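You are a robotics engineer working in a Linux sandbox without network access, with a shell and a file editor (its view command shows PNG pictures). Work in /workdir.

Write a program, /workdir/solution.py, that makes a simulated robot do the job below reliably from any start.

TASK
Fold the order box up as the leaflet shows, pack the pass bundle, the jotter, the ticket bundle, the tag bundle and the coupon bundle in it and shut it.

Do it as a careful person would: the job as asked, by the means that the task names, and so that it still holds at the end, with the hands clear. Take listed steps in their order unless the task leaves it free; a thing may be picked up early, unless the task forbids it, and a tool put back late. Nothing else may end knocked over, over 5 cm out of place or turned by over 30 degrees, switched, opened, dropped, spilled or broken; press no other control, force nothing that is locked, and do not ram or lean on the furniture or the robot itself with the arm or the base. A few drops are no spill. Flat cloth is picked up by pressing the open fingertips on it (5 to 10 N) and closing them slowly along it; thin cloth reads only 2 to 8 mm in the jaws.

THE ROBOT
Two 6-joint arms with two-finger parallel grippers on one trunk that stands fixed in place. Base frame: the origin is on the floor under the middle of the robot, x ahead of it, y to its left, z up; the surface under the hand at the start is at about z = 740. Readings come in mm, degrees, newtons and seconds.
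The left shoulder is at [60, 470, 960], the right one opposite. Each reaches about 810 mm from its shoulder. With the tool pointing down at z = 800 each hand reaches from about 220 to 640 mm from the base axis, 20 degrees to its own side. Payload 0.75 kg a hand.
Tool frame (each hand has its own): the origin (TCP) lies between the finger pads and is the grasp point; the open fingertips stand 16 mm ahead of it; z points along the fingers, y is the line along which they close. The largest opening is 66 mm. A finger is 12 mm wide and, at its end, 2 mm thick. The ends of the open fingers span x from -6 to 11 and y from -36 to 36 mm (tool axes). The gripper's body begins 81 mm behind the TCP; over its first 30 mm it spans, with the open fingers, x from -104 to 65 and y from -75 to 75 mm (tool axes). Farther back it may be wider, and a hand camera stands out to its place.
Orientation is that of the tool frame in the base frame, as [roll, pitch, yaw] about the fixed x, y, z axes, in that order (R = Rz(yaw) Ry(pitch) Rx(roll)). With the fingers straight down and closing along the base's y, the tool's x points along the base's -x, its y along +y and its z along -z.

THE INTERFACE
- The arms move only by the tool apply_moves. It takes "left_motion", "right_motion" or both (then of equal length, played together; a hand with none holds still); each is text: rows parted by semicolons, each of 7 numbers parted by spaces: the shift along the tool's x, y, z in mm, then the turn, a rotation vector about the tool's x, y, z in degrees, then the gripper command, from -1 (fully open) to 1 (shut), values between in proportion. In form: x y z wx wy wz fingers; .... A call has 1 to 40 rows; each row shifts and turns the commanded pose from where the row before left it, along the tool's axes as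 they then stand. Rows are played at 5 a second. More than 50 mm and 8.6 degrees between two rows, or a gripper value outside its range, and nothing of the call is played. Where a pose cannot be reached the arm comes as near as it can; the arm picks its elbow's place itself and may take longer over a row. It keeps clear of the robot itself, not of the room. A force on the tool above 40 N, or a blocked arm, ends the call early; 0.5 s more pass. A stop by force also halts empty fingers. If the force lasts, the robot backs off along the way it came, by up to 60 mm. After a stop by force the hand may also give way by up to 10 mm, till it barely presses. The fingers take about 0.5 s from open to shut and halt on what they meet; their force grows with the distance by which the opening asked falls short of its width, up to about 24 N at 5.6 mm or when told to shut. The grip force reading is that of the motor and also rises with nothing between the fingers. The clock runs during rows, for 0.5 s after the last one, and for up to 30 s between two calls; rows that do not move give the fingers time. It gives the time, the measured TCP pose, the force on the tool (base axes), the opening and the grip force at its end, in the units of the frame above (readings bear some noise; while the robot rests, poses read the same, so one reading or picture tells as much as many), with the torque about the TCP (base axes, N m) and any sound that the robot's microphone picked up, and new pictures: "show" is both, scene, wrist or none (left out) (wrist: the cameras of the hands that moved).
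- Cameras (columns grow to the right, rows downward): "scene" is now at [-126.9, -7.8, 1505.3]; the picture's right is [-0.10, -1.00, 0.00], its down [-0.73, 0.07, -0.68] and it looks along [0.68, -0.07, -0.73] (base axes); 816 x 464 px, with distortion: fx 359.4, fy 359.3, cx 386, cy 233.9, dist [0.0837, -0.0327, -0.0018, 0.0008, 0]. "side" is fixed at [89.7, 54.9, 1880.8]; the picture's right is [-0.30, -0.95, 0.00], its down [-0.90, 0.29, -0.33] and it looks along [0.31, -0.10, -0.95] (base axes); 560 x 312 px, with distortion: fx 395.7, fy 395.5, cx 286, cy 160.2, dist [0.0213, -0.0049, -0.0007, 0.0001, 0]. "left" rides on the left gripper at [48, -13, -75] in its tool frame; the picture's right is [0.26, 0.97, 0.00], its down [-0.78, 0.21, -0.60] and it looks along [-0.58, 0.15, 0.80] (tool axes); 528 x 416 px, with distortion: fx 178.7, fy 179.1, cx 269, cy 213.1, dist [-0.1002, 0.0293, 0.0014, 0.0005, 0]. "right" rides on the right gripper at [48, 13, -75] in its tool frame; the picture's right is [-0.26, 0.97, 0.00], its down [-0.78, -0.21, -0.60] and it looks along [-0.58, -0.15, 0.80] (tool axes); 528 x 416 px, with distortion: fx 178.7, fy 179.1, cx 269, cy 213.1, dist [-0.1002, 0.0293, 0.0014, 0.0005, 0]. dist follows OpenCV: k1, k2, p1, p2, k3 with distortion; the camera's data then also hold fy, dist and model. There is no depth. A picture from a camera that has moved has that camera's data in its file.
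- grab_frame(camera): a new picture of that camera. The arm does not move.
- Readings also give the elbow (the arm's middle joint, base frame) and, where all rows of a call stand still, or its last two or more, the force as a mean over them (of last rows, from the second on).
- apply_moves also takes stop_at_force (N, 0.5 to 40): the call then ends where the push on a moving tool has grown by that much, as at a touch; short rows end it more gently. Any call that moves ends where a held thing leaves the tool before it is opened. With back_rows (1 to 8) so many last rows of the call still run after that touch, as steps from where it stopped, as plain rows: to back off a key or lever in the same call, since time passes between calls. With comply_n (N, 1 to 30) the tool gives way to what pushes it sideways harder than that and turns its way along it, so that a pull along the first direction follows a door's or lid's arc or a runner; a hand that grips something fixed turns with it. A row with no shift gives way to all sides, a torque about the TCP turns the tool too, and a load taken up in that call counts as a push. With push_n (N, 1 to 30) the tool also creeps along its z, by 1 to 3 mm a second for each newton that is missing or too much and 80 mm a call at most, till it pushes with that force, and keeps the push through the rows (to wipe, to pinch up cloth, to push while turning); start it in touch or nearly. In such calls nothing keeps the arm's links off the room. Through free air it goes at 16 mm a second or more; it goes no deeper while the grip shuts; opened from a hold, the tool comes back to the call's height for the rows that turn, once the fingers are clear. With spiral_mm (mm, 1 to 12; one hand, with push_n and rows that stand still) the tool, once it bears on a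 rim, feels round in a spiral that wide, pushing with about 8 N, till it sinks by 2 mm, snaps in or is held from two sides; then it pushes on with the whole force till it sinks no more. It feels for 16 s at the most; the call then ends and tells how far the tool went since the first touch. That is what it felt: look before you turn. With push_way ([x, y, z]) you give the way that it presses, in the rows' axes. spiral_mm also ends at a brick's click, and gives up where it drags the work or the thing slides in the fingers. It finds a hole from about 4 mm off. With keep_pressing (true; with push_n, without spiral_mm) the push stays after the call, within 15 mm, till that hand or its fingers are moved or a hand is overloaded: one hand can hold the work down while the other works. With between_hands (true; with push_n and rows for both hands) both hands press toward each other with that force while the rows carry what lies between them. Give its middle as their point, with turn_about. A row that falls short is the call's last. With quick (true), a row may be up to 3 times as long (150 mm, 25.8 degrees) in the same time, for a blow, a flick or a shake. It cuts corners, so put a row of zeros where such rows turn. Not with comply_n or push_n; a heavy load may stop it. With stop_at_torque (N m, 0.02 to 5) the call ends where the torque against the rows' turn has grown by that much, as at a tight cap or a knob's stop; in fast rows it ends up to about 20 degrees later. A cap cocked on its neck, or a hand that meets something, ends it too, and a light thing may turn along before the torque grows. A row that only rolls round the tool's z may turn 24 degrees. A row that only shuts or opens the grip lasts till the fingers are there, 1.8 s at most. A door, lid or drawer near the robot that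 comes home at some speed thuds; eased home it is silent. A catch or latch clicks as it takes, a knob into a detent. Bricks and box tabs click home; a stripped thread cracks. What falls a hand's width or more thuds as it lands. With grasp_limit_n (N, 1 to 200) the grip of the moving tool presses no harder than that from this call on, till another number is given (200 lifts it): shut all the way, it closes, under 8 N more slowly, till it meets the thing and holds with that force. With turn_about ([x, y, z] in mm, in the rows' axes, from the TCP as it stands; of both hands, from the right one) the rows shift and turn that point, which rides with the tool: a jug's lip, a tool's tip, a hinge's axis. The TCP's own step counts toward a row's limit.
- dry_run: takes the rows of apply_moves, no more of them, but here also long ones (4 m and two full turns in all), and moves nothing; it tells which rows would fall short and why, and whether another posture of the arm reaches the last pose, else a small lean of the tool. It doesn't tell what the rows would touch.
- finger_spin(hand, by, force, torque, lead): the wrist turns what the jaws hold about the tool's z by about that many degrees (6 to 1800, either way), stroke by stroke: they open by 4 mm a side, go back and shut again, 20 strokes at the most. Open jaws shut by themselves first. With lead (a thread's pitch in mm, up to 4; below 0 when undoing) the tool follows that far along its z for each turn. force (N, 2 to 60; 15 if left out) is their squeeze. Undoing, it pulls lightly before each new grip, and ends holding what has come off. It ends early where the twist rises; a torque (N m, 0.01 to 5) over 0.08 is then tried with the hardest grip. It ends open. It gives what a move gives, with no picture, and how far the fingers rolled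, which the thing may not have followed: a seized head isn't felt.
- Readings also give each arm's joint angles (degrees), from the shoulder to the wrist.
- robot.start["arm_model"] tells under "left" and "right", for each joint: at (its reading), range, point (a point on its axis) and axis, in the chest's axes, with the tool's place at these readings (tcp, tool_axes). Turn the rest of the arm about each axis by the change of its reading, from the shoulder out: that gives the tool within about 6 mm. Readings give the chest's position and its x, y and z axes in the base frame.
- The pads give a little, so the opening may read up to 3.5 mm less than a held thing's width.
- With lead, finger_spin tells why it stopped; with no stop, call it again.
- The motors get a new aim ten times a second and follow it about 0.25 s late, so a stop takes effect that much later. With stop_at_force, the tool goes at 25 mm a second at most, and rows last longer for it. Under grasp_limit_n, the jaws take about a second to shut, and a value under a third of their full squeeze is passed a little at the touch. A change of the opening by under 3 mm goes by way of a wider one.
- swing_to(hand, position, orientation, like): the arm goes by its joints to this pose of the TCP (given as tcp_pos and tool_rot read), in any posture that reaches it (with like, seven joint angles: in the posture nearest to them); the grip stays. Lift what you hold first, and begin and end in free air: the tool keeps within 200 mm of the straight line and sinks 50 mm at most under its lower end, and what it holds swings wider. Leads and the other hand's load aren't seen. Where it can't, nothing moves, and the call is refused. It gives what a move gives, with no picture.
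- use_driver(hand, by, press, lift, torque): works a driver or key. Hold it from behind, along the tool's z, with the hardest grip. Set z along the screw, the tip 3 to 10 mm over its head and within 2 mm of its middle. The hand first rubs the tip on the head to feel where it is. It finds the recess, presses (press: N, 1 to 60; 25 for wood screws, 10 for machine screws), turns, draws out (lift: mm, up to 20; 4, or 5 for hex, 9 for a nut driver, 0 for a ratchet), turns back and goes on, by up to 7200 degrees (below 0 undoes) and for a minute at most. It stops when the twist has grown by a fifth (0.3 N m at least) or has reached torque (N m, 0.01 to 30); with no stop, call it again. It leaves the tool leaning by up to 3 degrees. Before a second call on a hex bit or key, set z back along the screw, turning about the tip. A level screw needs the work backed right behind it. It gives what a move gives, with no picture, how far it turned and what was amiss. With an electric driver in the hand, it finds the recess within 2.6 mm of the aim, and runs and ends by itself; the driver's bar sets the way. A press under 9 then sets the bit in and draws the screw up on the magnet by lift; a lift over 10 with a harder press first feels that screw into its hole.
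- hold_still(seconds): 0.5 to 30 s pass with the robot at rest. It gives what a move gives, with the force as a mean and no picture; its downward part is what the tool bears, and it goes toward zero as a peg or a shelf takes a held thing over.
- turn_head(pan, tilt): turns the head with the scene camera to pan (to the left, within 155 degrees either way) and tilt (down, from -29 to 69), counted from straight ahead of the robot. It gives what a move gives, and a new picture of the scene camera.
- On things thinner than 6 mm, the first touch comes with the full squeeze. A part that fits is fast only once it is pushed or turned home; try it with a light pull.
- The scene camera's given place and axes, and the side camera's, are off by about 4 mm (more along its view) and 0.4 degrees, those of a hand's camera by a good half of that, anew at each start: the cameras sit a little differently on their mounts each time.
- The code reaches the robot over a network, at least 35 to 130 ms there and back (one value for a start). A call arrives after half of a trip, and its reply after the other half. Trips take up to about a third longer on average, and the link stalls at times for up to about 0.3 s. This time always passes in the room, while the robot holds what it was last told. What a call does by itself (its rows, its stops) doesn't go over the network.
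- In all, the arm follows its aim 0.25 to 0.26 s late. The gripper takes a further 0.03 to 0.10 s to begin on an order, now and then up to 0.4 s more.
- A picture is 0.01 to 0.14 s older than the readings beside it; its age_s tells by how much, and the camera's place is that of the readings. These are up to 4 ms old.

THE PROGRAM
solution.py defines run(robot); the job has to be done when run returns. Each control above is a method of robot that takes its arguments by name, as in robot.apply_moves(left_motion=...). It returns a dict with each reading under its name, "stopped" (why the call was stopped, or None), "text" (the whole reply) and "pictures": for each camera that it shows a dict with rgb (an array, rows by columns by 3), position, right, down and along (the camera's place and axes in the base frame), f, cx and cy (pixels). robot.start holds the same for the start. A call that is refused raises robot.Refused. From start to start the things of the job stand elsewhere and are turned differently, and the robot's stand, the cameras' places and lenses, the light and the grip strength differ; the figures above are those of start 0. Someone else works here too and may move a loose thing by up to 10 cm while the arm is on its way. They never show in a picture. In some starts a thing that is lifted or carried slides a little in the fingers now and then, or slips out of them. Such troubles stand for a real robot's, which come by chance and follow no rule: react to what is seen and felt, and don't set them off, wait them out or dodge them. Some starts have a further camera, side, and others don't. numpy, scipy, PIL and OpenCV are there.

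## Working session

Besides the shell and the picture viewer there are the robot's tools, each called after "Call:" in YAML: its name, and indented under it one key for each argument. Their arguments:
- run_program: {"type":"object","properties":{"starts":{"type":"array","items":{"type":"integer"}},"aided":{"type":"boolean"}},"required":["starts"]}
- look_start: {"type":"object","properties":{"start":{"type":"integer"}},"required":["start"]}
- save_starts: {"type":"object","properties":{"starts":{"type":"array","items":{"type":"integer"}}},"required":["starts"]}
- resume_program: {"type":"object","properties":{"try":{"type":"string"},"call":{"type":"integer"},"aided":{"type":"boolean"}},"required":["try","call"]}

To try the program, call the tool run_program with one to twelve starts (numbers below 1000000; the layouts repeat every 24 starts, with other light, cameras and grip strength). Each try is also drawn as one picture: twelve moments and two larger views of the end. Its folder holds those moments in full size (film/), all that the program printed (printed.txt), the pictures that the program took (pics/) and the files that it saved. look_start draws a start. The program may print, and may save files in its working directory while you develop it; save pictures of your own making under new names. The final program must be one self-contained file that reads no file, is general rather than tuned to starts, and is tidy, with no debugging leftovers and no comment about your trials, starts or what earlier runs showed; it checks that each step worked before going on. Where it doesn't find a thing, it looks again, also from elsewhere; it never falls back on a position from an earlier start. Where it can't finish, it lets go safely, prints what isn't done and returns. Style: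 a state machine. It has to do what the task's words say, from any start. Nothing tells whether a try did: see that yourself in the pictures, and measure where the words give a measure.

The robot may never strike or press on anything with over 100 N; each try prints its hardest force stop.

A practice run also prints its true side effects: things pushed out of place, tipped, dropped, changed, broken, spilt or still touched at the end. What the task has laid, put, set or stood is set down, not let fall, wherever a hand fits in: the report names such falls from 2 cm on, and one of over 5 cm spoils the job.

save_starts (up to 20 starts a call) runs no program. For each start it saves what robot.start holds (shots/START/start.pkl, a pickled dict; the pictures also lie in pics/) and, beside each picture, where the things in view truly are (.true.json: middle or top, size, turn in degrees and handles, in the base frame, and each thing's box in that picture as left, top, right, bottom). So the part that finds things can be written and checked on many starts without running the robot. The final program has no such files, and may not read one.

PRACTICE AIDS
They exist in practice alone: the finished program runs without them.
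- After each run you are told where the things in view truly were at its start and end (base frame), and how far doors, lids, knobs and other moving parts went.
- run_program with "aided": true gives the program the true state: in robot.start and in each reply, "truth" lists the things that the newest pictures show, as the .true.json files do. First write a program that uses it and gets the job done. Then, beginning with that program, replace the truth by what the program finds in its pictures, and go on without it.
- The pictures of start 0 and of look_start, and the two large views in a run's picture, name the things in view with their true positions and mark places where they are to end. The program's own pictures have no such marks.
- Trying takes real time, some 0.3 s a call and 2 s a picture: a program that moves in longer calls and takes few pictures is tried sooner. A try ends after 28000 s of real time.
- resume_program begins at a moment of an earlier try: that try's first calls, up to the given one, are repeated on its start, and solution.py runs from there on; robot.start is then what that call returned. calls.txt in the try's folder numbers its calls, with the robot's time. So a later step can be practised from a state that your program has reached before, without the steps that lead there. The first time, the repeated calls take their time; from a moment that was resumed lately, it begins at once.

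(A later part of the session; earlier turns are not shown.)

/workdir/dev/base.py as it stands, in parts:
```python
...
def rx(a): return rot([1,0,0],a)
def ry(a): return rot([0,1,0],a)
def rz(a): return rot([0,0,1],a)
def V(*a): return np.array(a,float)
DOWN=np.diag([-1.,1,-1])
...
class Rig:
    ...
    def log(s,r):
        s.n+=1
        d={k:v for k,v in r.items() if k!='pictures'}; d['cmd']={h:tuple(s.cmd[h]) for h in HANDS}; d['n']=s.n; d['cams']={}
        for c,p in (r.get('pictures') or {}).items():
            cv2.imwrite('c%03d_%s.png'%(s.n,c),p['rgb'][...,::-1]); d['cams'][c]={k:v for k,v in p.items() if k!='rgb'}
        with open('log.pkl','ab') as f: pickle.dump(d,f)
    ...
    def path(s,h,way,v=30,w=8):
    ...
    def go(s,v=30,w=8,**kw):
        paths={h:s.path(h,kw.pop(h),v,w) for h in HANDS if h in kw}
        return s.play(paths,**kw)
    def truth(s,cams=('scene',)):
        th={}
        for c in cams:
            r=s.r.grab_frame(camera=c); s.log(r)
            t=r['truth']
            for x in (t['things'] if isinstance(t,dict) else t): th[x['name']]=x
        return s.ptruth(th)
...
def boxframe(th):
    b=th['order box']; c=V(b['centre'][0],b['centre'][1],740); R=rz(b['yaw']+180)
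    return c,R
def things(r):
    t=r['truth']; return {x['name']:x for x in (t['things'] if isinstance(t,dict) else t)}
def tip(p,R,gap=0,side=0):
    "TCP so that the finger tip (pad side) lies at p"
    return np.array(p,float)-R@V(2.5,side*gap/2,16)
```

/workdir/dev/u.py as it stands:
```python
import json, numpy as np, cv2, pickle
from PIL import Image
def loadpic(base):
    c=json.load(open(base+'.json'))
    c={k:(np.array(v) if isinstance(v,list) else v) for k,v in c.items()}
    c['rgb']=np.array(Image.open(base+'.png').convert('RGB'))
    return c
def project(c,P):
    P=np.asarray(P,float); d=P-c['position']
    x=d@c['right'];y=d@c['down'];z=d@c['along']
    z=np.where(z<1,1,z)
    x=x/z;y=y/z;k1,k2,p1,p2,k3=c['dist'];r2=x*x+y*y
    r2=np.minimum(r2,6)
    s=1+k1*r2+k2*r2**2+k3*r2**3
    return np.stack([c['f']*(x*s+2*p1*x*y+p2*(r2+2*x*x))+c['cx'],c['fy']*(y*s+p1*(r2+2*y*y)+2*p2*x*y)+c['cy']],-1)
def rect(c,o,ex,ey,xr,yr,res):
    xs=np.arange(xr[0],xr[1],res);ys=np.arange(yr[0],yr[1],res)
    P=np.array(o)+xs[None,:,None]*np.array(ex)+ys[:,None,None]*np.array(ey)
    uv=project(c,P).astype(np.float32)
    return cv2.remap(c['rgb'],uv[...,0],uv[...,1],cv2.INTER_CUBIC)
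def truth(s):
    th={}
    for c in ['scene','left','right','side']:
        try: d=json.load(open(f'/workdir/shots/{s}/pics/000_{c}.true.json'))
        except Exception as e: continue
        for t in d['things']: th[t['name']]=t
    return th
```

View /workdir/pics/m.png

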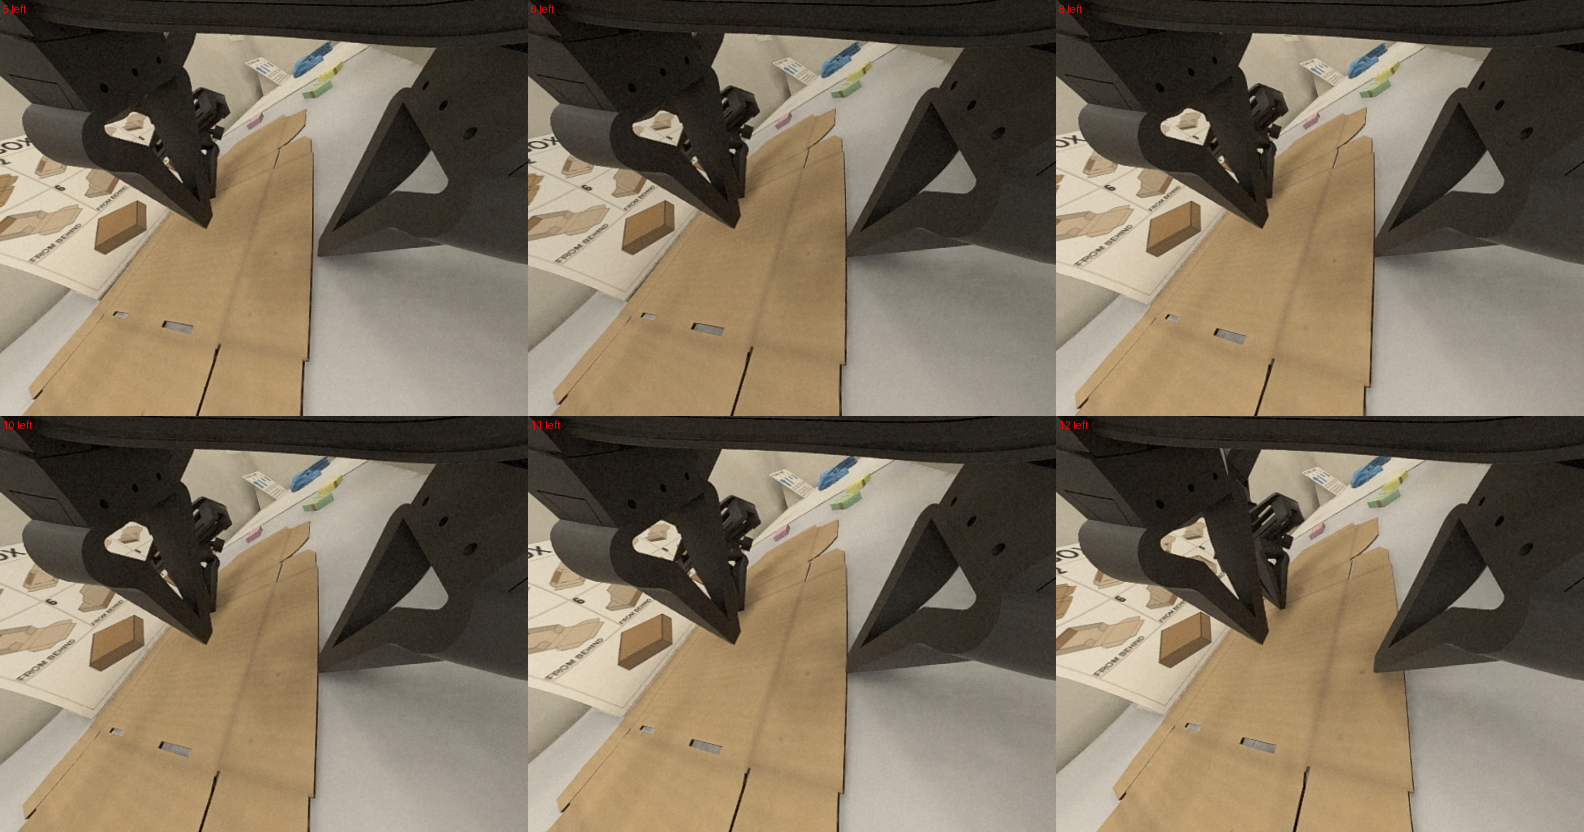

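```bash
cd /workdir; cat > dev/e1.py <<'E'
def run(robot):
    g=Rig(robot)
    c,B=boxframe(things(robot.start))
    W=lambda *p:c+B@V(*p)
    Rr=B@rx(35)@DOWN@rz(-90)
    g.go(right=[(tip(W(-50,0,120),Rr),Rr,1),(tip(W(-50,0,20),Rr),Rr,1)],left=[(V(330,300,950),DOWN,-1)])
    g.go(right=[(tip(W(-53,-5,-15),Rr),Rr,1)]*2,v=8)
    c,B=boxframe(g.truth())
    Rl=B@ry(-40)@rx(-12)@DOWN@rz(90)
    T=lambda *p:(tip(W(*p),Rl,66,-1),Rl,-1)
    g.go(left=[T(-160,10,120),T(-160,10,20)])
    g.go(left=[T(-160,10,-1)]*2,v=5)
    for x in (-140,-132,-124):
        g.go(left=[T(x,10,0)]*2,v=3,show='both')
    for x,z in ((-124,4),(-124,8),(-124,12),(-122,16),(-120,20),(-110,25),(-100,30),(-92,32)):
        g.go(left=[T(x,10,z)]*2,v=3,show='both')
    g.go(left=[T(-150,10,32)]*2,v=10,show='both')
    g.log(robot.hold_still(seconds=10))
    g.truth()
E
cat dev/base.py dev/e1.py > solution.py
```

```text
(no output)
```

Call:
run_program:
  starts: [15]
  aided: true

```text
start 15: the program ran to its end; ended at 41 s after 19 calls; force stops 0; side effects: order box is still touched; picture: runs/007_start15/film.png
truly, at the start (base frame, mm): order box middle [465.0, 72.0, 741.0], turned -175.0 degrees; pass bundle middle [376.0, 459.0, 748.0], turned 115.0 degrees; order box inside top [465.0, 70.0, 743.0], turned -175.0 degrees; jotter middle [514.0, 382.0, 748.0], turned -151.0 degrees; ticket bundle middle [559.0, -406.0, 748.0], turned -77.0 degrees; tag bundle middle [312.0, -467.0, 748.0], turned 70.0 degrees; coupon bundle middle [345.0, -328.0, 748.0], turned 119.0 degrees; order box right front ear middle [332.0, 178.0, 741.0], turned to -0.0 degrees (shut 90.0, open 0.0); order box right side middle [343.0, 61.0, 741.0], turned to 0.0 degrees (shut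 90.0, open 0.0); order box right lid wing middle [375.0, -170.0, 741.0], turned to 0.0 degrees (shut 90.0, open 0.0); order box front wall middle [454.0, 189.0, 741.0], turned to -0.0 degrees (shut 90.0, open 0.0); order box wall top middle [451.0, 218.0, 741.0], turned to -0.0 degrees (shut 90.0, open 0.0); order box right back ear middle [354.0, -56.0, 741.0], turned to 0.0 degrees (shut 90.0, open 0.0); order box inner wall middle [448.0, 246.0, 741.0], turned to -0.0 degrees (shut 90.0, open 0.0); order box lid middle [486.0, -156.0, 741.0], turned to 0.0 degrees (shut 90.0, open 0.0); order box back wall middle [476.0, -45.0, 741.0], turned to -0.0 degrees (shut 90.0, open 0.0)
truly, at the end (base frame, mm): order box middle [473.0, 74.0, 741.0], turned -176.0 degrees; pass bundle middle [376.0, 459.0, 748.0], turned 115.0 degrees; order box inside top [474.0, 72.0, 743.0], turned -176.0 degrees; jotter middle [514.0, 382.0, 748.0], turned -151.0 degrees; ticket bundle middle [559.0, -406.0, 748.0], turned -77.0 degrees; tag bundle middle [312.0, -467.0, 748.0], turned 70.0 degrees; coupon bundle middle [345.0, -328.0, 748.0], turned 119.0 degrees; order box right side middle [352.0, 65.0, 742.0], turned to 0.0 degrees (shut 90.0, open 0.0); order box back wall middle [482.0, -43.0, 741.0], turned to 0.0 degrees (shut 90.0, open 0.0); order box right front ear middle [343.0, 182.0, 742.0], turned to 0.0 degrees (shut 90.0, open 0.0); order box right back ear middle [360.0, -51.0, 742.0], turned to 0.0 degrees (shut 90.0, open 0.0); order box front wall middle [465.0, 191.0, 742.0], turned to 0.0 degrees (shut 90.0, open 0.0); order box wall top middle [463.0, 220.0, 742.0], turned to -0.0 degrees (shut 90.0, open 0.0); order box left side middle [595.0, 83.0,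 742.0], turned to 0.1 degrees (shut 90.0, open 0.0); order box inner wall middle [461.0, 248.0, 742.0], turned to -0.0 degrees (shut 90.0, open 0.0); order box left back ear middle [604.0, -34.0, 742.0], turned to 0.1 degrees (shut 90.0, open 0.0)
truly, parts that move: order box right front ear turns from 90 (shut) to 0 (open) degrees: -0 at the start, -0 to -0 on the way, 0 at the end; order box right side turns from 90 (shut) to 0 (open) degrees: 0 at the start, 0 to 0 on the way, 0 at the end; order box right lid wing turns from 90 (shut) to 0 (open) degrees: 0 at the start, 0 to 0 on the way, 0 at the end; order box front wall turns from 90 (shut) to 0 (open) degrees: -0 at the start, -0 to 0.1 on the way, 0 at the end; order box wall top turns from 90 (shut) to 0 (open) degrees: -0 at the start, -0 to -0 on the way, -0 at the end; order box right back ear turns from 90 (shut) to 0 (open) degrees: 0 at the start, 0 to 0 on the way, 0 at the end; order box inner wall turns from 90 (shut) to 0 (open) degrees: -0 at the start, -0 to -0 on the way, -0 at the end; order box lid turns from 90 (shut) to 0 (open) degrees: 0 at the start, 0 to 0 on the way, 0 at the end
1 t4.0 l cmd [330. 300. 950.] err [ 0.9 -1.  -1. ] [-0.   0.7  0.1] F [4.4, -3.7, 0.1] gap 65.9  
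1 t4.0 r cmd [415.8  60.5 774.5] err [-0.6  2.5  6.2] [ 0.2 -0.4  0.2] F [0.8, 0.1, 2.4] gap 0.0  
2 t5.8 r cmd [413.3  55.3 739.5] err [ 3.4  8.4 20.9] [ 1.5 -0.6  0.1] F [-5.2, -7.5, 15.8] gap 0.0  
   TRUTH 3 ([467.0, 75.0, 741.0], 5.0, 0) {}
4 t9.9 l cmd [321.5  73.2 793.6] err [ 2.7 -1.8  6.5] [-0.6 -0.5  0.1] F [-0.1, -1.1, 1.9] gap 65.9  
5 t11.8 l cmd [321.5  73.2 772.6] err [1.9 0.1 4.7] [-0.1 -0.5 -0. ] F [-0.7, 1.8, 2.4] gap 65.9  
6 t14.0 l cmd [341.4  74.9 773.6] err [-7.3 -3.2  2.5] [-0.2 -0.2 -0.8] F [-4.3, 3.2, 3.1] gap 65.9  
   TRUTH 6 ([468.0, 75.0, 741.0], 5.0, 0) {}
7 t15.4 l cmd [349.4  75.6 773.6] err [-13.7  -6.7   2.6] [-0.2  0.  -1.6] F [-7.6, 4.1, 3.2] gap 65.9  
   TRUTH 7 ([469.0, 75.0, 741.0], 5.0, 0) {}
8 t16.9 l cmd [357.4  76.3 773.6] err [-17.2  -9.8   2.6] [-0.5  0.2 -1.9] F [-7.4, 3.2, 4.0] gap 65.9  
   TRUTH 8 ([473.0, 74.0, 741.0], 4.0, 0) {}
9 t18.2 l cmd [357.4  76.3 777.6] err [-16.9  -9.6  -1.4] [-0.2  0.2 -2.2] F [-6.5, 1.6, 2.7] gap 65.9  
   TRUTH 9 ([473.0, 74.0, 741.0], 4.0, 0) {}
10 t19.4 l cmd [357.4  76.3 781.6] err [-17.   -8.7  -5.6] [ 0.2  0.5 -2.2] F [-5.4, -0.2, 0.0] gap 65.9  
   TRUTH 10 ([473.0, 74.0, 741.0], 4.0, 0) {}
11 t20.7 l cmd [357.4  76.3 785.6] err [-16.9  -7.4  -9.3] [ 0.5  0.8 -2. ] F [-4.7, -3.0, -4.0] gap 65.9  
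   TRUTH 11 ([473.0, 74.0, 741.0], 4.0, 0) {}
12 t22.0 l cmd [359.3  76.5 789.6] err [-0.   5.3 -8.9] [ 1.   0.5 -0.1] F [0.7, 0.6, -3.2] gap 65.9  
   TRUTH 12 ([473.0, 74.0, 741.0], 4.0, 0) {}
13 t23.2 l cmd [361.3  76.7 793.6] err [-2.1  4.4 -9.1] [ 1.2  0.5 -0.4] F [-0.5, 1.0, -2.8] gap 65.9  
   TRUTH 13 ([473.0, 74.0, 741.0], 4.0, 0) {}
14 t24.9 l cmd [371.3  77.6 798.6] err [-2.2  5.4 -9.9] [ 1.5  0.3 -0.2] F [-0.7, 0.2, -3.1] gap 65.9  
   TRUTH 14 ([473.0, 74.0, 741.0], 4.0, 0) {}
15 t26.5 l cmd [381.3  78.4 803.6] err [-2.1  5.3 -9.4] [ 1.4  0.4 -0.2] F [-1.0, -0.4, -3.5] gap 65.9  
   TRUTH 15 ([473.0, 74.0, 741.0], 4.0, 0) {}
16 t28.0 l cmd [389.2  79.1 805.6] err [-2.3  4.2 -7.4] [ 1.3  0.3 -0.2] F [-0.9, 0.0, -2.4] gap 65.9  
   TRUTH 16 ([473.0, 74.0, 741.0], 4.0, 0) {}
17 t30.1 l cmd [331.5  74.1 805.6] err [ 1.1 -0.4 -5. ] [ 0.6 -0.  -0.3] F [2.2, -5.2, -3.9] gap 65.9  
   TRUTH 17 ([473.0, 74.0, 741.0], 4.0, 0) {}
   TRUTH 19 ([473.0, 74.0, 741.0], 4.0, 0) {}
```

```bash
cd /workdir; cat > dev/e1.py <<'E'
def run(robot):
    g=Rig(robot)
    c,B=boxframe(things(robot.start))
    W=lambda *p:c+B@V(*p)
    Rr=B@rx(35)@DOWN@rz(-90)
    g.go(right=[(tip(W(-50,0,120),Rr),Rr,1),(tip(W(-50,0,20),Rr),Rr,1)],left=[(V(330,300,950),DOWN,-1)])
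    g.go(right=[(tip(W(-53,-5,-18),Rr),Rr,1)]*2,v=8)
    for roll in (0,15,55):
        c,B=boxframe(g.truth())
        print('FRONT',roll)
        Rl=B@rx(-roll)@DOWN
        T=lambda *p:(tip(W(*p),Rl,66,1),Rl,-1)
        g.go(left=[T(-25,215,80),T(-25,215,20)])
        g.go(left=[T(-25,215,-1)]*2,v=5)
        g.go(left=[T(-25,180,0)]*2,v=3,show='both')
        g.go(left=[T(-25,180,14)]*2,v=2,show='both')
        g.go(left=[T(-25,176,24)]*2,v=2,show='both')
        g.go(left=[T(-25,230,30)]*2,v=10,show='scene')
    for roll in (0,15):
        c,B=boxframe(g.truth())
        print('SIDE',roll)
        Rl=B@ry(-roll)@rx(-8)@DOWN@rz(90)
        T=lambda *p:(tip(W(*p),Rl,66,-1),Rl,-1)
        g.go(left=[T(-100,200,80),T(-160,30,80),T(-160,30,20)])
        g.go(left=[T(-160,30,-1)]*2,v=5)
        g.go(left=[T(-124,30,0)]*2,v=3,show='both')
        g.go(left=[T(-124,30,14)]*2,v=2,show='both')
        g.go(left=[T(-120,30,24)]*2,v=2,show='both')
        g.go(left=[T(-170,30,30)]*2,v=10,show='scene')
E
sed -i "s/^            for h in paths:\n                p,R=s.meas//" dev/base.py
cat dev/base.py dev/e1.py > solution.py
```

```text
(no output)
```

Call:
run_program:
  starts: [15]
  aided: true

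```text
start 15: the program ran to its end; ended at 79 s after 37 calls; force stops 0; side effects: order box is still touched; picture: runs/008_start15/film.png
truly, at the start (base frame, mm): order box middle [465.0, 72.0, 741.0], turned -175.0 degrees; pass bundle middle [376.0, 459.0, 748.0], turned 115.0 degrees; order box inside top [465.0, 70.0, 743.0], turned -175.0 degrees; jotter middle [514.0, 382.0, 748.0], turned -151.0 degrees; ticket bundle middle [559.0, -406.0, 748.0], turned -77.0 degrees; tag bundle middle [312.0, -467.0, 748.0], turned 70.0 degrees; coupon bundle middle [345.0, -328.0, 748.0], turned 119.0 degrees; order box right front ear middle [332.0, 178.0, 741.0], turned to -0.0 degrees (shut 90.0, open 0.0); order box right side middle [343.0, 61.0, 741.0], turned to 0.0 degrees (shut 90.0, open 0.0); order box right lid wing middle [375.0, -170.0, 741.0], turned to 0.0 degrees (shut 90.0, open 0.0); order box front wall middle [454.0, 189.0, 741.0], turned to -0.0 degrees (shut 90.0, open 0.0); order box wall top middle [451.0, 218.0, 741.0], turned to -0.0 degrees (shut 90.0, open 0.0); order box right back ear middle [354.0, -56.0, 741.0], turned to 0.0 degrees (shut 90.0, open 0.0); order box inner wall middle [448.0, 246.0, 741.0], turned to -0.0 degrees (shut 90.0, open 0.0); order box lid middle [486.0, -156.0, 741.0], turned to 0.0 degrees (shut 90.0, open 0.0); order box back wall middle [476.0, -45.0, 741.0], turned to -0.0 degrees (shut 90.0, open 0.0)
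truly, at the end (base frame, mm): order box middle [475.0, 72.0, 741.0], turned -176.0 degrees; pass bundle middle [376.0, 459.0, 748.0], turned 115.0 degrees; order box inside top [475.0, 70.0, 743.0], turned -176.0 degrees; jotter middle [514.0, 382.0, 748.0], turned -151.0 degrees; ticket bundle middle [559.0, -406.0, 748.0], turned -77.0 degrees; tag bundle middle [312.0, -467.0, 748.0], turned 70.0 degrees; coupon bundle middle [345.0, -328.0, 748.0], turned 119.0 degrees; order box right side middle [353.0, 64.0, 741.0], turned to 0.0 degrees (shut 90.0, open 0.0); order box right front ear middle [346.0, 181.0, 742.0], turned to 0.0 degrees (shut 90.0, open 0.0); order box back wall middle [482.0, -45.0, 741.0], turned to 0.0 degrees (shut 90.0, open 0.0); order box right back ear middle [360.0, -52.0, 742.0], turned to 0.1 degrees (shut 90.0, open 0.0); order box front wall middle [468.0, 189.0, 742.0], turned to 0.0 degrees (shut 90.0, open 0.0); order box wall top middle [466.0, 218.0, 742.0], turned to 0.8 degrees (shut 90.0, open 0.0); order box left side middle [597.0, 79.0, 742.0], turned to 0.1 degrees (shut 90.0, open 0.0); order box inner wall middle [464.0, 246.0, 742.0], turned to 0.9 degrees (shut 90.0, open 0.0); order box left back ear middle [604.0, -37.0, 742.0], turned to 0.1 degrees (shut 90.0, open 0.0)
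truly, parts that move: order box right front ear turns from 90 (shut) to 0 (open) degrees: -0 at the start, -0 to -0 on the way, 0 at the end; order box right side turns from 90 (shut) to 0 (open) degrees: 0 at the start, 0 to 0.1 on the way, 0 at the end; order box right lid wing turns from 90 (shut) to 0 (open) degrees: 0 at the start, 0 to 0 on the way, 0 at the end; order box front wall turns from 90 (shut) to 0 (open) degrees: -0 at the start, -0 to 3.8 on the way, 0 at the end; order box wall top turns from 90 (shut) to 0 (open) degrees: -0 at the start, -0 to 3.6 on the way, 0.8 at the end; order box right back ear turns from 90 (shut) to 0 (open) degrees: 0 at the start, 0 to 0.1 on the way, 0.1 at the end; order box inner wall turns from 90 (shut) to 0 (open) degrees: -0 at the start, -0 to 3.3 on the way, 0.9 at the end; order box lid turns from 90 (shut) to 0 (open) degrees: 0 at the start, 0 to 0 on the way, 0 at the end
 wall': 0.9, 'wall top': 0.8}
22 t44.3 l cmd [431.8 242.6 800.2] err [  9.   24.5 -10.2] [0.1 1.1 3.2] F [-0.3, 11.7, -2.6] gap 65.9  
   TRUTH 22 ([473.0, 72.0, 741.0], 4.0, 0) {'inner wall': 3.3, 'wall top': 3.6, 'front wall': 2.5}
23 t46.4 l cmd [427.  296.4 806.2] err [ 0.2 -3.8 -5. ] [-0.7  0.8  0.2] F [3.7, -1.6, -4.0] gap 65.9  
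   TRUTH 23 ([473.0, 72.0, 741.0], 4.0, 0) {'inner wall': 0.9, 'wall top': 0.8}
   TRUTH 24 ([473.0, 72.0, 741.0], 4.0, 0) {'inner wall': 0.9, 'wall top': 0.8}
SIDE 0
25 t51.5 l cmd [344.2  92.8 776.2] err [ 1.8 -1.3  5. ] [-0.3 -0.5 -0.2] F [1.4, -2.2, 2.6] gap 65.9  
26 t53.3 l cmd [344.2  92.8 755.2] err [ 1.9 -1.6  6. ] [-0.3 -0.4 -0.1] F [-1.2, 1.8, 8.0] gap 65.7  
27 t56.8 l cmd [380.1  95.3 756.2] err [-21.8  -8.    5. ] [-0.3 -0.  -0.5] F [-9.9, 6.2, 9.7] gap 65.2  
   TRUTH 27 ([475.0, 71.0, 741.0], 4.0, 0) {'wall top': 0.8, 'inner wall': 0.9}
28 t59.0 l cmd [380.1  95.3 770.2] err [-21.5  -3.6  -8.4] [ 0.5  0.8 -0.7] F [-2.9, 0.1, -2.7] gap 65.9  
   TRUTH 28 ([475.0, 71.0, 741.0], 4.0, 0) {'wall top': 0.8, 'inner wall': 0.9}
29 t61.1 l cmd [384.1  95.6 780.2] err [-17.6   2.5 -12.8] [ 1.  1. -0.] F [-0.3, 0.3, -3.3] gap 65.9  
   TRUTH 29 ([475.0, 71.0, 741.0], 4.0, 0) {'wall top': 0.8, 'inner wall': 0.9}
30 t63.1 l cmd [334.3  92.1 786.2] err [-12.3   0.8  -8.2] [ 0.7  0.4 -0.1] F [3.9, -5.7, -3.1] gap 65.9  
   TRUTH 30 ([475.0, 72.0, 741.0], 4.0, 0) {'wall top': 0.8, 'inner wall': 0.9}
   TRUTH 31 ([475.0, 72.0, 741.0], 4.0, 0) {'wall top': 0.8, 'inner wall': 0.9}
SIDE 15
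32 t67.1 l cmd [340.9  92.4 784.2] err [-10.9  -3.2   4.7] [-0.6 -0.3  0. ] F [0.6, -1.8, 1.6] gap 65.9  
33 t68.9 l cmd [340.9  92.4 763.2] err [-10.8  -3.5   4.4] [-0.6 -0.3  0. ] F [-0.3, 0.7, 5.3] gap 65.9  
34 t72.3 l cmd [376.8  95.  764.2] err [-24.4  -8.4   3. ] [-0.5  0.2 -1.2] F [-7.9, 4.2, 3.6] gap 65.9  
   TRUTH 34 ([475.0, 72.0, 741.0], 4.0, 0) {'wall top': 0.8, 'inner wall': 0.9}
35 t74.6 l cmd [376.8  95.  778.2] err [-23.7  -2.7 -11.1] [ 0.7  0.9 -0.7] F [-2.9, -1.4, -4.0] gap 65.9  
   TRUTH 35 ([475.0, 72.0, 741.0], 4.0, 0) {'wall top': 0.8, 'inner wall': 0.9}
36 t76.6 l cmd [380.8  95.2 788.2] err [-15.9   2.9 -11.7] [ 1.   0.8 -0.1] F [-0.8, 1.2, -2.9] gap 65.9  
   TRUTH 36 ([475.0, 72.0, 741.0], 4.0, 0) {'wall top': 0.8, 'inner wall': 0.9}
37 t78.7 l cmd [331.   91.8 794.2] err [-12.    1.   -6.6] [0.6 0.5 0.1] F [2.7, -5.9, -2.8] gap 65.9  
   TRUTH 37 ([475.0, 72.0, 741.0], 4.0, 0) {'wall top': 0.8, 'inner wall': 0.9}
```

```bash
cd /workdir; head -45 runs/008*/printed.txt; dev/m.py 8 6l 8l 13l 15l 22l 27l
```

```text
1 t4.0 l cmd [330. 300. 950.] err [ 0.9 -1.  -1. ] [-0.   0.7  0.1] F [4.4, -3.7, 0.1] gap 65.9  
1 t4.0 r cmd [415.8  60.5 774.5] err [-0.6  2.5  6.2] [ 0.2 -0.4  0.2] F [0.8, 0.1, 2.4] gap 0.0  
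2 t5.8 r cmd [413.3  55.3 736.5] err [ 4.3  9.4 23.8] [ 1.8 -0.7  0.1] F [-4.6, -7.0, 17.2] gap 0.0  
   TRUTH 3 ([468.0, 75.0, 741.0], 5.0, 0) {}
FRONT 0
4 t8.2 l cmd [429.7 254.3 776. ] err [ 2.4 -4.   6. ] [-0.7 -0.3 -0.5] F [0.8, -0.7, 1.9] gap 65.9  
5 t10.0 l cmd [429.7 254.3 755. ] err [ 2.3 -4.1  4.8] [-0.7 -0.3 -0.5] F [-0.5, -1.0, 2.7] gap 65.9  
6 t13.2 l cmd [432.8 219.5 756. ] err [3.4 3.8 4.5] [-0.5 -0.2  0.5] F [-3.4, 4.4, 3.2] gap 65.7  
   TRUTH 6 ([468.0, 76.0, 741.0], 5.0, 0) {}
7 t15.4 l cmd [432.8 219.5 770. ] err [-3.8  1.9 -9.1] [ 0.3  1.  -0. ] F [0.5, 1.1, -3.4] gap 65.9  
   TRUTH 7 ([468.0, 76.0, 741.0], 5.0, 0) {}
8 t17.5 l cmd [433.1 215.5 780. ] err [ -4.4   2.7 -10. ] [ 0.5  1.2 -0.2] F [-1.3, -0.9, -4.2] gap 65.9  
   TRUTH 8 ([468.0, 76.0, 741.0], 5.0, 0) {}
9 t19.6 l cmd [428.4 269.3 786. ] err [-1.4 -1.9 -5.2] [ 0.   0.9 -0.2] F [5.9, -2.9, -1.6] gap 65.9  
   TRUTH 9 ([468.0, 76.0, 741.0], 5.0, 0) {}
   TRUTH 10 ([468.0, 76.0, 741.0], 5.0, 0) {}
FRONT 15
11 t21.2 l cmd [429.3 260.6 784. ] err [ 1.2 -3.5  6.1] [-0.8 -0.3 -0.1] F [1.2, -0.6, 1.5] gap 65.9  
12 t23.0 l cmd [429.3 260.6 763. ] err [ 1.4 -3.7  4.6] [-0.8 -0.2 -0. ] F [0.7, -0.3, 1.9] gap 65.9  
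13 t26.2 l cmd [432.3 225.7 764. ] err [ 1.4 15.8  1.2] [0.1 1.2 2.4] F [-11.1, 13.1, 11.2] gap 65.9  
   TRUTH 13 ([469.0, 76.0, 741.0], 5.0, 0) {}
14 t28.5 l cmd [432.3 225.7 778. ] err [  1.5  15.6 -11.2] [0.5 1.4 1.1] F [0.6, 5.6, -4.9] gap 65.9  
   TRUTH 14 ([469.0, 75.0, 741.0], 5.0, 0) {'front wall': 1.0}
15 t30.5 l cmd [432.7 221.7 788. ] err [  1.5  18.7 -12.6] [0.7 1.6 1.5] F [0.3, 7.2, -4.0] gap 65.9  
   TRUTH 15 ([469.0, 75.0, 741.0], 5.0, 0) {'inner wall': 1.8, 'wall top': 2.2, 'front wall': 3.8}
16 t32.6 l cmd [428.  275.5 794. ] err [-1.5 -2.4 -6.1] [-0.3  1.  -0.1] F [5.9, -2.6, -2.6] gap 65.9  
   TRUTH 16 ([469.0, 75.0, 741.0], 5.0, 0) {'inner wall': 1.1, 'wall top': 0.9}
   TRUTH 17 ([469.0, 75.0, 741.0], 5.0, 0) {'inner wall': 1.1, 'wall top': 0.9}
FRONT 55
18 t34.9 l cmd [428.4 281.4 796.2] err [-2.9 -4.2  1.7] [-0.6  0.5 -0.6] F [-4.3, 0.1, 1.7] gap 65.9  
19 t36.8 l cmd [428.4 281.4 775.2] err [-2.7 -4.   4.5] [-0.7  0.5 -0.4] F [-6.6, 2.7, 8.1] gap 65.2  
20 t40.0 l cmd [431.4 246.6 776.2] err [ 6.7 22.8  3.7] [-0.7  1.2  2.9] F [-11.8, 18.2, 16.8] gap 65.4  
   TRUTH 20 ([472.0, 73.0, 741.0], 4.0, 0) {'inner wall': 0.9, 'wall top': 0.8}
21 t42.2 l cmd [431.4 246.6 790.2] err [  6.8  21.8 -10. ] [-0.   1.3  3. ] F [-2.4, 13.1, -2.0] gap 65.9  
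   TRUTH 21 ([472.0, 73.0, 741.0], 4.0, 0) {'inner wall': 0.9, 'wall top': 0.8}
22 t44.3 l cmd [431.8 242.6 800.2] err [  9.   24.5 -10.2] [0.1 1.1 3.2] F [-0.3, 11.7, -2.6] gap 65.9  
   TRUTH 22 ([473.0, 72.0, 741.0], 4.0, 0) {'inner wall': 3.3, 'wall top': 3.6, 'front wall': 2.5}
23 t46.4 l cmd [427.  296.4 806.2] err [ 0.2 -3.8 -5. ] [-0.7  0.8  0.2] F [3.7, -1.6, -4.0] gap 65.9  
   TRUTH 23 ([473.0, 72.0, 741.0], 4.0, 0) {'inner wall': 0.9, 'wall top': 0.8}
   TRUTH 24 ([473.0, 72.0, 741.0], 4.0, 0) {'inner wall': 0.9, 'wall top': 0.8}
SIDE 0
25 t51.5 l cmd [344.2  92.8 776.2] err [ 1.8 -1.3  5. ] [-0.3 -0.5 -0.2] F [1.4, -2.2, 2.6] gap 65.9  
26 t53.3 l cmd [344.2  92.8 755.2] err [ 1.9 -1.6  6. ] [-0.3 -0.4 -0.1] F [-1.2, 1.8, 8.0] gap 65.7  
27 t56.8 l cmd [380.1  95.3 756.2] err [-21.8  -8.    5. ] [-0.3 -0.  -0.5] F [-9.9, 6.2, 9.7] gap 65.2  
   TRUTH 27 ([475.0, 71.0, 741.0], 4.0, 0) {'wall top': 0.8, 'inner wall': 0.9}
```

View /workdir/pics/m.png

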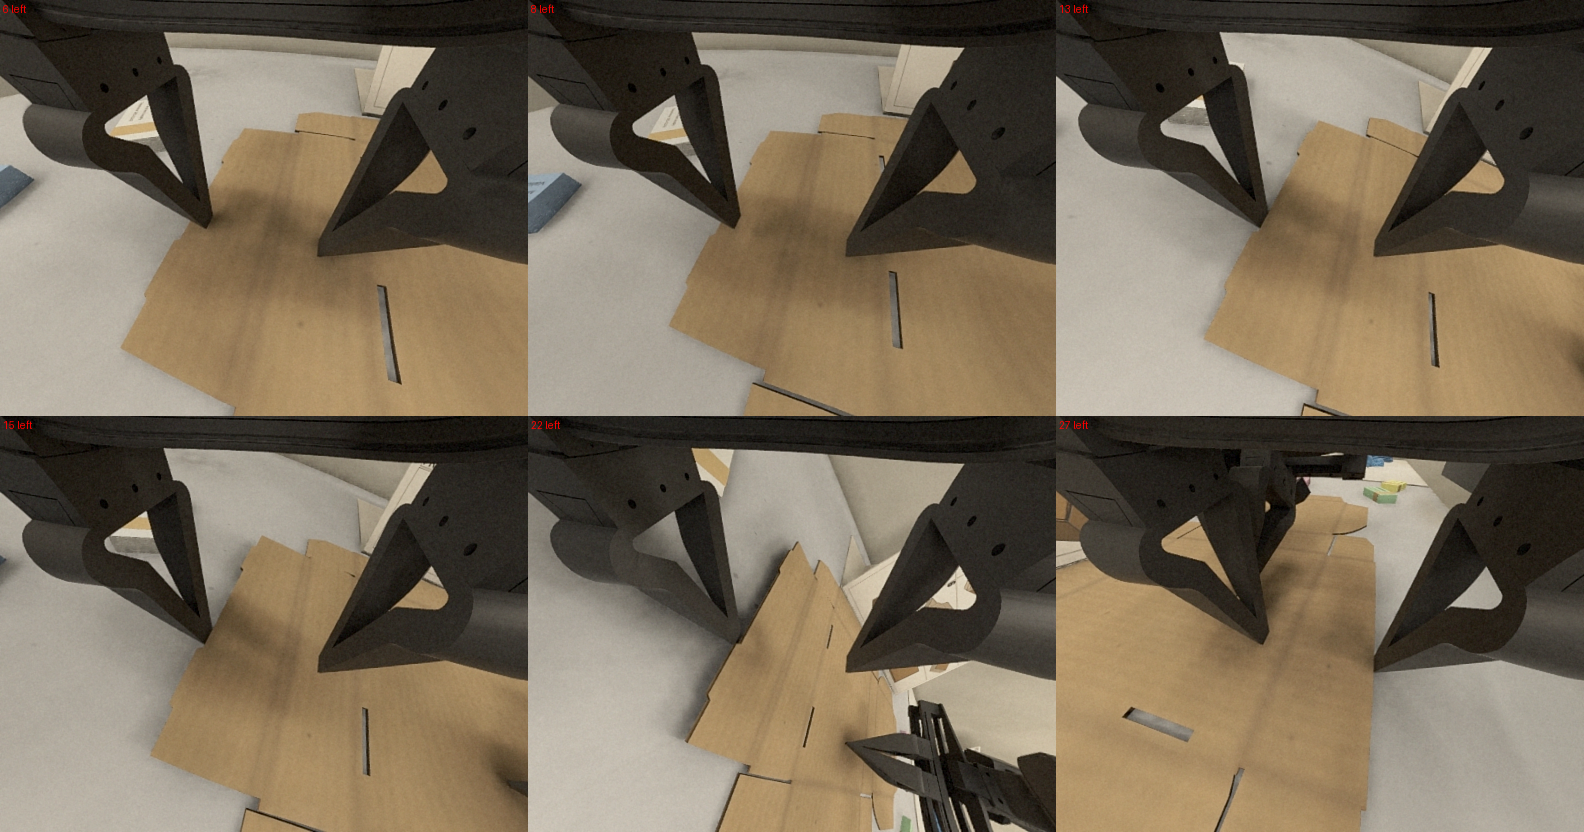

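```bash
cd /workdir; cat >> dev/u.py <<'E'
import glob
def rundir(n): return sorted(glob.glob(f'/workdir/runs/{int(n):03d}_*'))[0] if str(n).isdigit() else n
def loadlog(n):
    out={}
    with open(rundir(n)+'/log.pkl','rb') as f:
        while True:
            try: d=pickle.load(f); out[d['n']]=d
            except EOFError: break
    return out
def logpic(n,d,cam):
    c=dict(d['cams'][cam]); c['rgb']=np.array(Image.open(rundir(n)+'/c%03d_%s.png'%(d['n'],cam)).convert('RGB')); return c
E
python3 - <<'E'
import sys; sys.path.insert(0,'/workdir/dev')
from u import *
L=loadlog(8)
for k in (26,27,29): print(L[k]['text']); print([x for x in L[k] if not x.startswith(('left_','right_'))])
E
```

```text
t: 53.3
left_tcp_pos: [346.1, 91.2, 761.2]
left_tool_rot: [179.6, 8.3, 93.8]
left_wrist_force: [-1.2, 1.8, 8.0]
left_torque: [0.25, -0.07, 0.03]
left_finger_gap: 65.7
left_grip_force: 0.0
left_joint angles: [51.1, 37.4, 0.0, 95.3, 6.8, 40.5, -40.0]
left_elbow: [204.0, 291.0, 1162.1]
right_tcp_pos: [422.9, 62.4, 760.3]
right_tool_rot: [-178.7, 36.9, -84.8]
right_wrist_force: [-2.8, -6.5, 15.6]
right_torque: [-0.1, 0.16, 0.04]
right_finger_gap: 0.0
right_grip_force: 18.0
right_joint angles: [48.2, 59.5, 0.0, 58.5, 39.8, 41.3, -72.3]
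right_elbow: [251.9, -255.0, 1061.0]
left joints allow a turn about the tool's z of: [130.0, -210.0]
chest position: [-0.4, -0.1, 960.1]
chest axes: [[1.0, 0.0, 0.0004], [0.0, 1.0, 0.0001], [-0.0004, -0.0001, 1.0]]
head pan, tilt: [7.5, 54.2]
['stopped', 'text', 't', "left joints allow a turn about the tool's z of", 'chest position', 'chest axes', 'head pan, tilt', 'truth', 'cmd', 'n', 'cams']
t: 56.8
left_tcp_pos: [358.3, 87.3, 761.2]
left_tool_rot: [180.0, 8.3, 93.5]
left_wrist_force: [-9.9, 6.2, 9.7]
left_torque: [0.05, -0.33, 0.12]
left_finger_gap: 65.2
left_grip_force: 0.0
left_joint angles: [50.0, 39.1, 0.0, 91.9, 7.3, 42.7, -41.6]
left_elbow: [211.0, 289.8, 1154.9]
right_tcp_pos: [424.4, 61.9, 760.2]
right_tool_rot: [-178.4, 36.9, -84.7]
right_wrist_force: [-2.1, -3.9, 16.5]
right_torque: [-0.08, 0.1, 0.04]
right_finger_gap: 0.0
right_grip_force: 17.9
right_joint angles: [48.1, 59.5, 0.0, 58.4, 39.8, 41.2, -72.5]
right_elbow: [253.0, -255.1, 1061.1]
left joints allow a turn about the tool's z of: [130.0, -210.0]
chest position: [-0.5, -0.1, 960.1]
chest axes: [[1.0, 0.0, 0.0005], [0.0, 1.0, 0.0001], [-0.0005, -0.0001, 1.0]]
head pan, tilt: [7.5, 54.2]
['stopped', 'text', 't', "left joints allow a turn about the tool's z of", 'chest position', 'chest axes', 'head pan, tilt', 'truth', 'cmd', 'n', 'cams']
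t: 61.1
left_tcp_pos: [366.5, 98.1, 767.4]
left_tool_rot: [-179.1, 6.9, 94.1]
left_wrist_force: [-0.3, 0.3, -3.3]
left_torque: [-0.16, -0.08, 0.06]
left_finger_gap: 65.9
left_grip_force: 0.1
left_joint angles: [48.5, 38.6, 0.0, 91.1, 6.9, 45.6, -42.1]
left_elbow: [215.0, 295.2, 1157.1]
right_tcp_pos: [424.3, 62.1, 760.3]
right_tool_rot: [-178.4, 36.9, -84.7]
right_wrist_force: [-2.5, -4.6, 16.7]
right_torque: [-0.05, 0.08, 0.01]
right_finger_gap: 0.0
right_grip_force: 17.6
right_joint angles: [48.1, 59.5, 0.0, 58.4, 39.8, 41.2, -72.5]
right_elbow: [253.0, -255.1, 1061.1]
left joints allow a turn about the tool's z of: [130.0, -210.0]
chest position: [-0.3, -0.1, 960.1]
chest axes: [[1.0, 0.0, 0.0003], [0.0, 1.0, 0.0001], [-0.0003, -0.0001, 1.0]]
head pan, tilt: [7.5, 54.2]
['stopped', 'text', 't', "left joints allow a turn about the tool's z of", 'chest position', 'chest axes', 'head pan, tilt', 'truth', 'cmd', 'n', 'cams']
```

```bash
cd /workdir; cat > dev/e1.py <<'E'
def run(robot):
    g=Rig(robot)
    c,B=boxframe(things(robot.start))
    W=lambda *p:c+B@V(*p)
    Rr=B@rx(35)@DOWN@rz(-90)
    g.go(right=[(tip(W(-30,-30,120),Rr),Rr,1),(tip(W(-30,-30,20),Rr),Rr,1)],left=[(V(330,300,950),DOWN,-1)])
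    g.go(right=[(tip(W(-33,-35,-18),Rr),Rr,1)]*2,v=8)
    c,B=boxframe(g.truth())
    Rl=B@rx(-35)@DOWN
    T=lambda *p:(tip(W(*p),Rl,66,1),Rl,-1)
    g.go(left=[T(-25,215,80),T(-25,215,20)])
    g.go(left=[T(-25,215,-1)]*2,v=5)
    g.go(left=[T(-25,180,0)]*2,v=3,show='both')
    g.go(left=[T(-25,180,14)]*2,v=2,show='both')
    g.go(left=[T(-25,176,24)]*2,v=2,show='both')
    g.go(left=[T(-25,172,34)]*2,v=2,show='both')
    g.go(left=[T(-25,168,44)]*2,v=2,show='both')
    g.go(left=[T(-25,160,54)]*2,v=2,show='both')
    Rl=B@rx(-50)@DOWN
    for y,z in ((150,60),(135,70),(115,75),(95,70),(75,60)):
        g.go(left=[(tip(W(-25,y,z),Rl,0,1),Rl,-1 if y>140 else -1)]*1 if 0 else [T(-25,y,z)]*2,v=4,show='both')
    g.go(left=[T(-25,220,60)]*2,v=10,show='both')
    g.log(robot.hold_still(seconds=10))
    g.truth()
E
cat dev/base.py dev/e1.py > solution.py
```

```text
(no output)
```

Call:
run_program:
  starts: [15]
  aided: true

```text
start 15: the program ran to its end; ended at 48 s after 19 calls; force stops 0; side effects: order box is still touched; picture: runs/009_start15/film.png
truly, at the start (base frame, mm): order box middle [465.0, 72.0, 741.0], turned -175.0 degrees; pass bundle middle [376.0, 459.0, 748.0], turned 115.0 degrees; order box inside top [465.0, 70.0, 743.0], turned -175.0 degrees; jotter middle [514.0, 382.0, 748.0], turned -151.0 degrees; ticket bundle middle [559.0, -406.0, 748.0], turned -77.0 degrees; tag bundle middle [312.0, -467.0, 748.0], turned 70.0 degrees; coupon bundle middle [345.0, -328.0, 748.0], turned 119.0 degrees; order box right front ear middle [332.0, 178.0, 741.0], turned to -0.0 degrees (shut 90.0, open 0.0); order box right side middle [343.0, 61.0, 741.0], turned to 0.0 degrees (shut 90.0, open 0.0); order box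 right lid wing middle [375.0, -170.0, 741.0], turned to 0.0 degrees (shut 90.0, open 0.0); order box front wall middle [454.0, 189.0, 741.0], turned to -0.0 degrees (shut 90.0, open 0.0); order box wall top middle [451.0, 218.0, 741.0], turned to -0.0 degrees (shut 90.0, open 0.0); order box right back ear middle [354.0, -56.0, 741.0], turned to 0.0 degrees (shut 90.0, open 0.0); order box inner wall middle [448.0, 246.0, 741.0], turned to -0.0 degrees (shut 90.0, open 0.0); order box lid middle [486.0, -156.0, 741.0], turned to 0.0 degrees (shut 90.0, open 0.0); order box back wall middle [476.0, -45.0, 741.0], turned to -0.0 degrees (shut 90.0, open 0.0)
truly, at the end (base frame, mm): order box middle [471.0, 75.0, 741.0], turned -175.0 degrees; pass bundle middle [376.0, 459.0, 748.0], turned 115.0 degrees; order box inside top [471.0, 73.0, 743.0], turned -175.0 degrees; jotter middle [514.0, 382.0, 748.0], turned -151.0 degrees; ticket bundle middle [559.0, -406.0, 748.0], turned -77.0 degrees; tag bundle middle [312.0, -467.0, 748.0], turned 70.0 degrees; coupon bundle middle [345.0, -328.0, 748.0], turned 119.0 degrees; order box back wall middle [481.0, -42.0, 741.0], turned to 0.0 degrees (shut 90.0, open 0.0); order box inner wall middle [456.0, 247.0, 752.0], turned to 0.4 degrees (shut 90.0, open 0.0); order box right side middle [349.0, 65.0, 742.0], turned to 0.1 degrees (shut 90.0, open 0.0); order box wall top middle [458.0, 220.0, 743.0], turned to 18.6 degrees (shut 90.0, open 0.0); order box right back ear middle [359.0, -52.0, 742.0], turned to 0.1 degrees (shut 90.0, open 0.0); order box front wall middle [461.0, 192.0, 741.0], turned to -0.0 degrees (shut 90.0, open 0.0); order box right front ear middle [339.0, 182.0, 742.0], turned to -0.0 degrees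 (shut 90.0, open 0.0); order box left side middle [592.0, 85.0, 742.0], turned to 0.1 degrees (shut 90.0, open 0.0); order box left back ear middle [602.0, -31.0, 742.0], turned to 0.0 degrees (shut 90.0, open 0.0)
truly, parts that move: order box right front ear turns from 90 (shut) to 0 (open) degrees: -0 at the start, -0 to -0 on the way, -0 at the end; order box right side turns from 90 (shut) to 0 (open) degrees: 0 at the start, 0 to 0.1 on the way, 0.1 at the end; order box right lid wing turns from 90 (shut) to 0 (open) degrees: 0 at the start, 0 to 0 on the way, 0 at the end; order box front wall turns from 90 (shut) to 0 (open) degrees: -0 at the start, -0 to 4.8 on the way, -0 at the end; order box wall top turns from 90 (shut) to 0 (open) degrees: -0 at the start, -0 to 26.6 on the way, 18.6 at the end; order box right back ear turns from 90 (shut) to 0 (open) degrees: 0 at the start, 0 to 0.1 on the way, 0.1 at the end; order box inner wall turns from 90 (shut) to 0 (open) degrees: -0 at the start, -0 to 15.2 on the way, 0.4 at the end; order box lid turns from 90 (shut) to 0 (open) degrees: 0 at the start, 0 to 0 on the way, -0 at the end
r cmd [435.8  27.2 736.5] err [ 4.5  9.5 23.5] [ 1.8 -0.7 -0.1] F [-3.5, -5.3, 16.2] gap 0.0  
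   TRUTH 3 ([468.0, 76.0, 741.0], 5.0, 0) {}
4 t8.0 l cmd [428.4 270.4 792. ] err [-0.8 -4.4  4.2] [-0.7  0.  -0.4] F [-1.3, 0.3, 2.0] gap 65.9  
5 t9.8 l cmd [428.4 270.4 771. ] err [-1.3 -4.5  4.2] [-0.8  0.1 -0.2] F [-4.3, 0.8, 5.3] gap 65.9  
6 t13.0 l cmd [431.5 235.6 772. ] err [ 8.2 18.   3.6] [-0.4  0.1  2.4] F [-6.1, 12.0, 8.6] gap 65.9  
   TRUTH 6 ([469.0, 75.0, 741.0], 5.0, 0) {}
7 t15.2 l cmd [431.5 235.6 786. ] err [  4.5  17.1 -10.5] [0.5 1.  2. ] F [0.6, 7.0, -4.2] gap 65.9  
   TRUTH 7 ([469.0, 75.0, 741.0], 5.0, 0) {}
8 t17.3 l cmd [431.8 231.6 796. ] err [  4.3  20.  -11.6] [0.6 1.2 2.2] F [0.0, 9.2, -3.6] gap 65.9  
   TRUTH 8 ([469.0, 75.0, 741.0], 5.0, 0) {'inner wall': 2.3, 'wall top': 2.4, 'front wall': 1.7}
9 t19.4 l cmd [432.2 227.6 806. ] err [  4.   22.  -12.1] [0.7 1.4 2.3] F [-2.8, 10.7, -2.2] gap 65.9  
   TRUTH 9 ([469.0, 75.0, 741.0], 5.0, 0) {'inner wall': 6.0, 'wall top': 6.2, 'front wall': 3.1}
10 t21.4 l cmd [432.5 223.6 816. ] err [  4.2  22.2 -11.6] [0.6 1.5 2.4] F [-3.3, 9.8, -1.0] gap 65.9  
   TRUTH 10 ([469.0, 75.0, 741.0], 5.0, 0) {'inner wall': 10.3, 'wall top': 10.7, 'front wall': 4.8}
11 t23.7 l cmd [433.2 215.6 826. ] err [ 5.6 19.7 -8.4] [0.5 1.2 2.4] F [-1.9, 8.3, 0.1] gap 65.9  
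   TRUTH 11 ([470.0, 75.0, 741.0], 5.0, 0) {'inner wall': 15.2, 'wall top': 26.6, 'front wall': 2.7}
12 t25.1 l cmd [433.3 214.5 835.6] err [ 2.8 -2.7  5.1] [-0.5 -0.5  0.1] F [1.5, -0.3, 2.3] gap 65.9  
   TRUTH 12 ([470.0, 75.0, 741.0], 5.0, 0) {'wall top': 18.6}
13 t27.0 l cmd [434.6 199.6 845.6] err [-3.9  0.3 -3.6] [-0.4  1.1  0.1] F [-1.6, 1.4, -1.8] gap 65.9  
   TRUTH 13 ([470.0, 75.0, 741.0], 5.0, 0) {'wall top': 18.6}
14 t29.1 l cmd [436.3 179.7 850.6] err [-3.8  0.2 -1.6] [-0.3  0.9  0. ] F [-2.9, 1.4, -0.2] gap 65.9  
   TRUTH 14 ([470.0, 75.0, 741.0], 5.0, 0) {'wall top': 18.6}
15 t31.2 l cmd [438.1 159.8 845.6] err [-2.7  0.7  1.8] [-0.3  0.3 -0.2] F [-5.0, 1.9, 1.3] gap 65.9  
   TRUTH 15 ([470.0, 75.0, 741.0], 5.0, 0) {'wall top': 18.6}
16 t33.2 l cmd [439.8 139.8 835.6] err [-2.6  0.5  2.1] [-0.2  0.4  0. ] F [-3.9, 2.0, 2.1] gap 65.9  
   TRUTH 16 ([470.0, 75.0, 741.0], 5.0, 0) {'wall top': 18.6}
17 t37.1 l cmd [427.2 284.3 835.6] err [ 0.5 -3.5 -3.2] [-0.5  0.9  0.3] F [4.2, -1.3, -3.9] gap 65.9  
   TRUTH 17 ([470.0, 75.0, 741.0], 5.0, 0) {'wall top': 18.6}
   TRUTH 19 ([471.0, 75.0, 741.0], 5.0, 0) {'wall top': 18.6}
```

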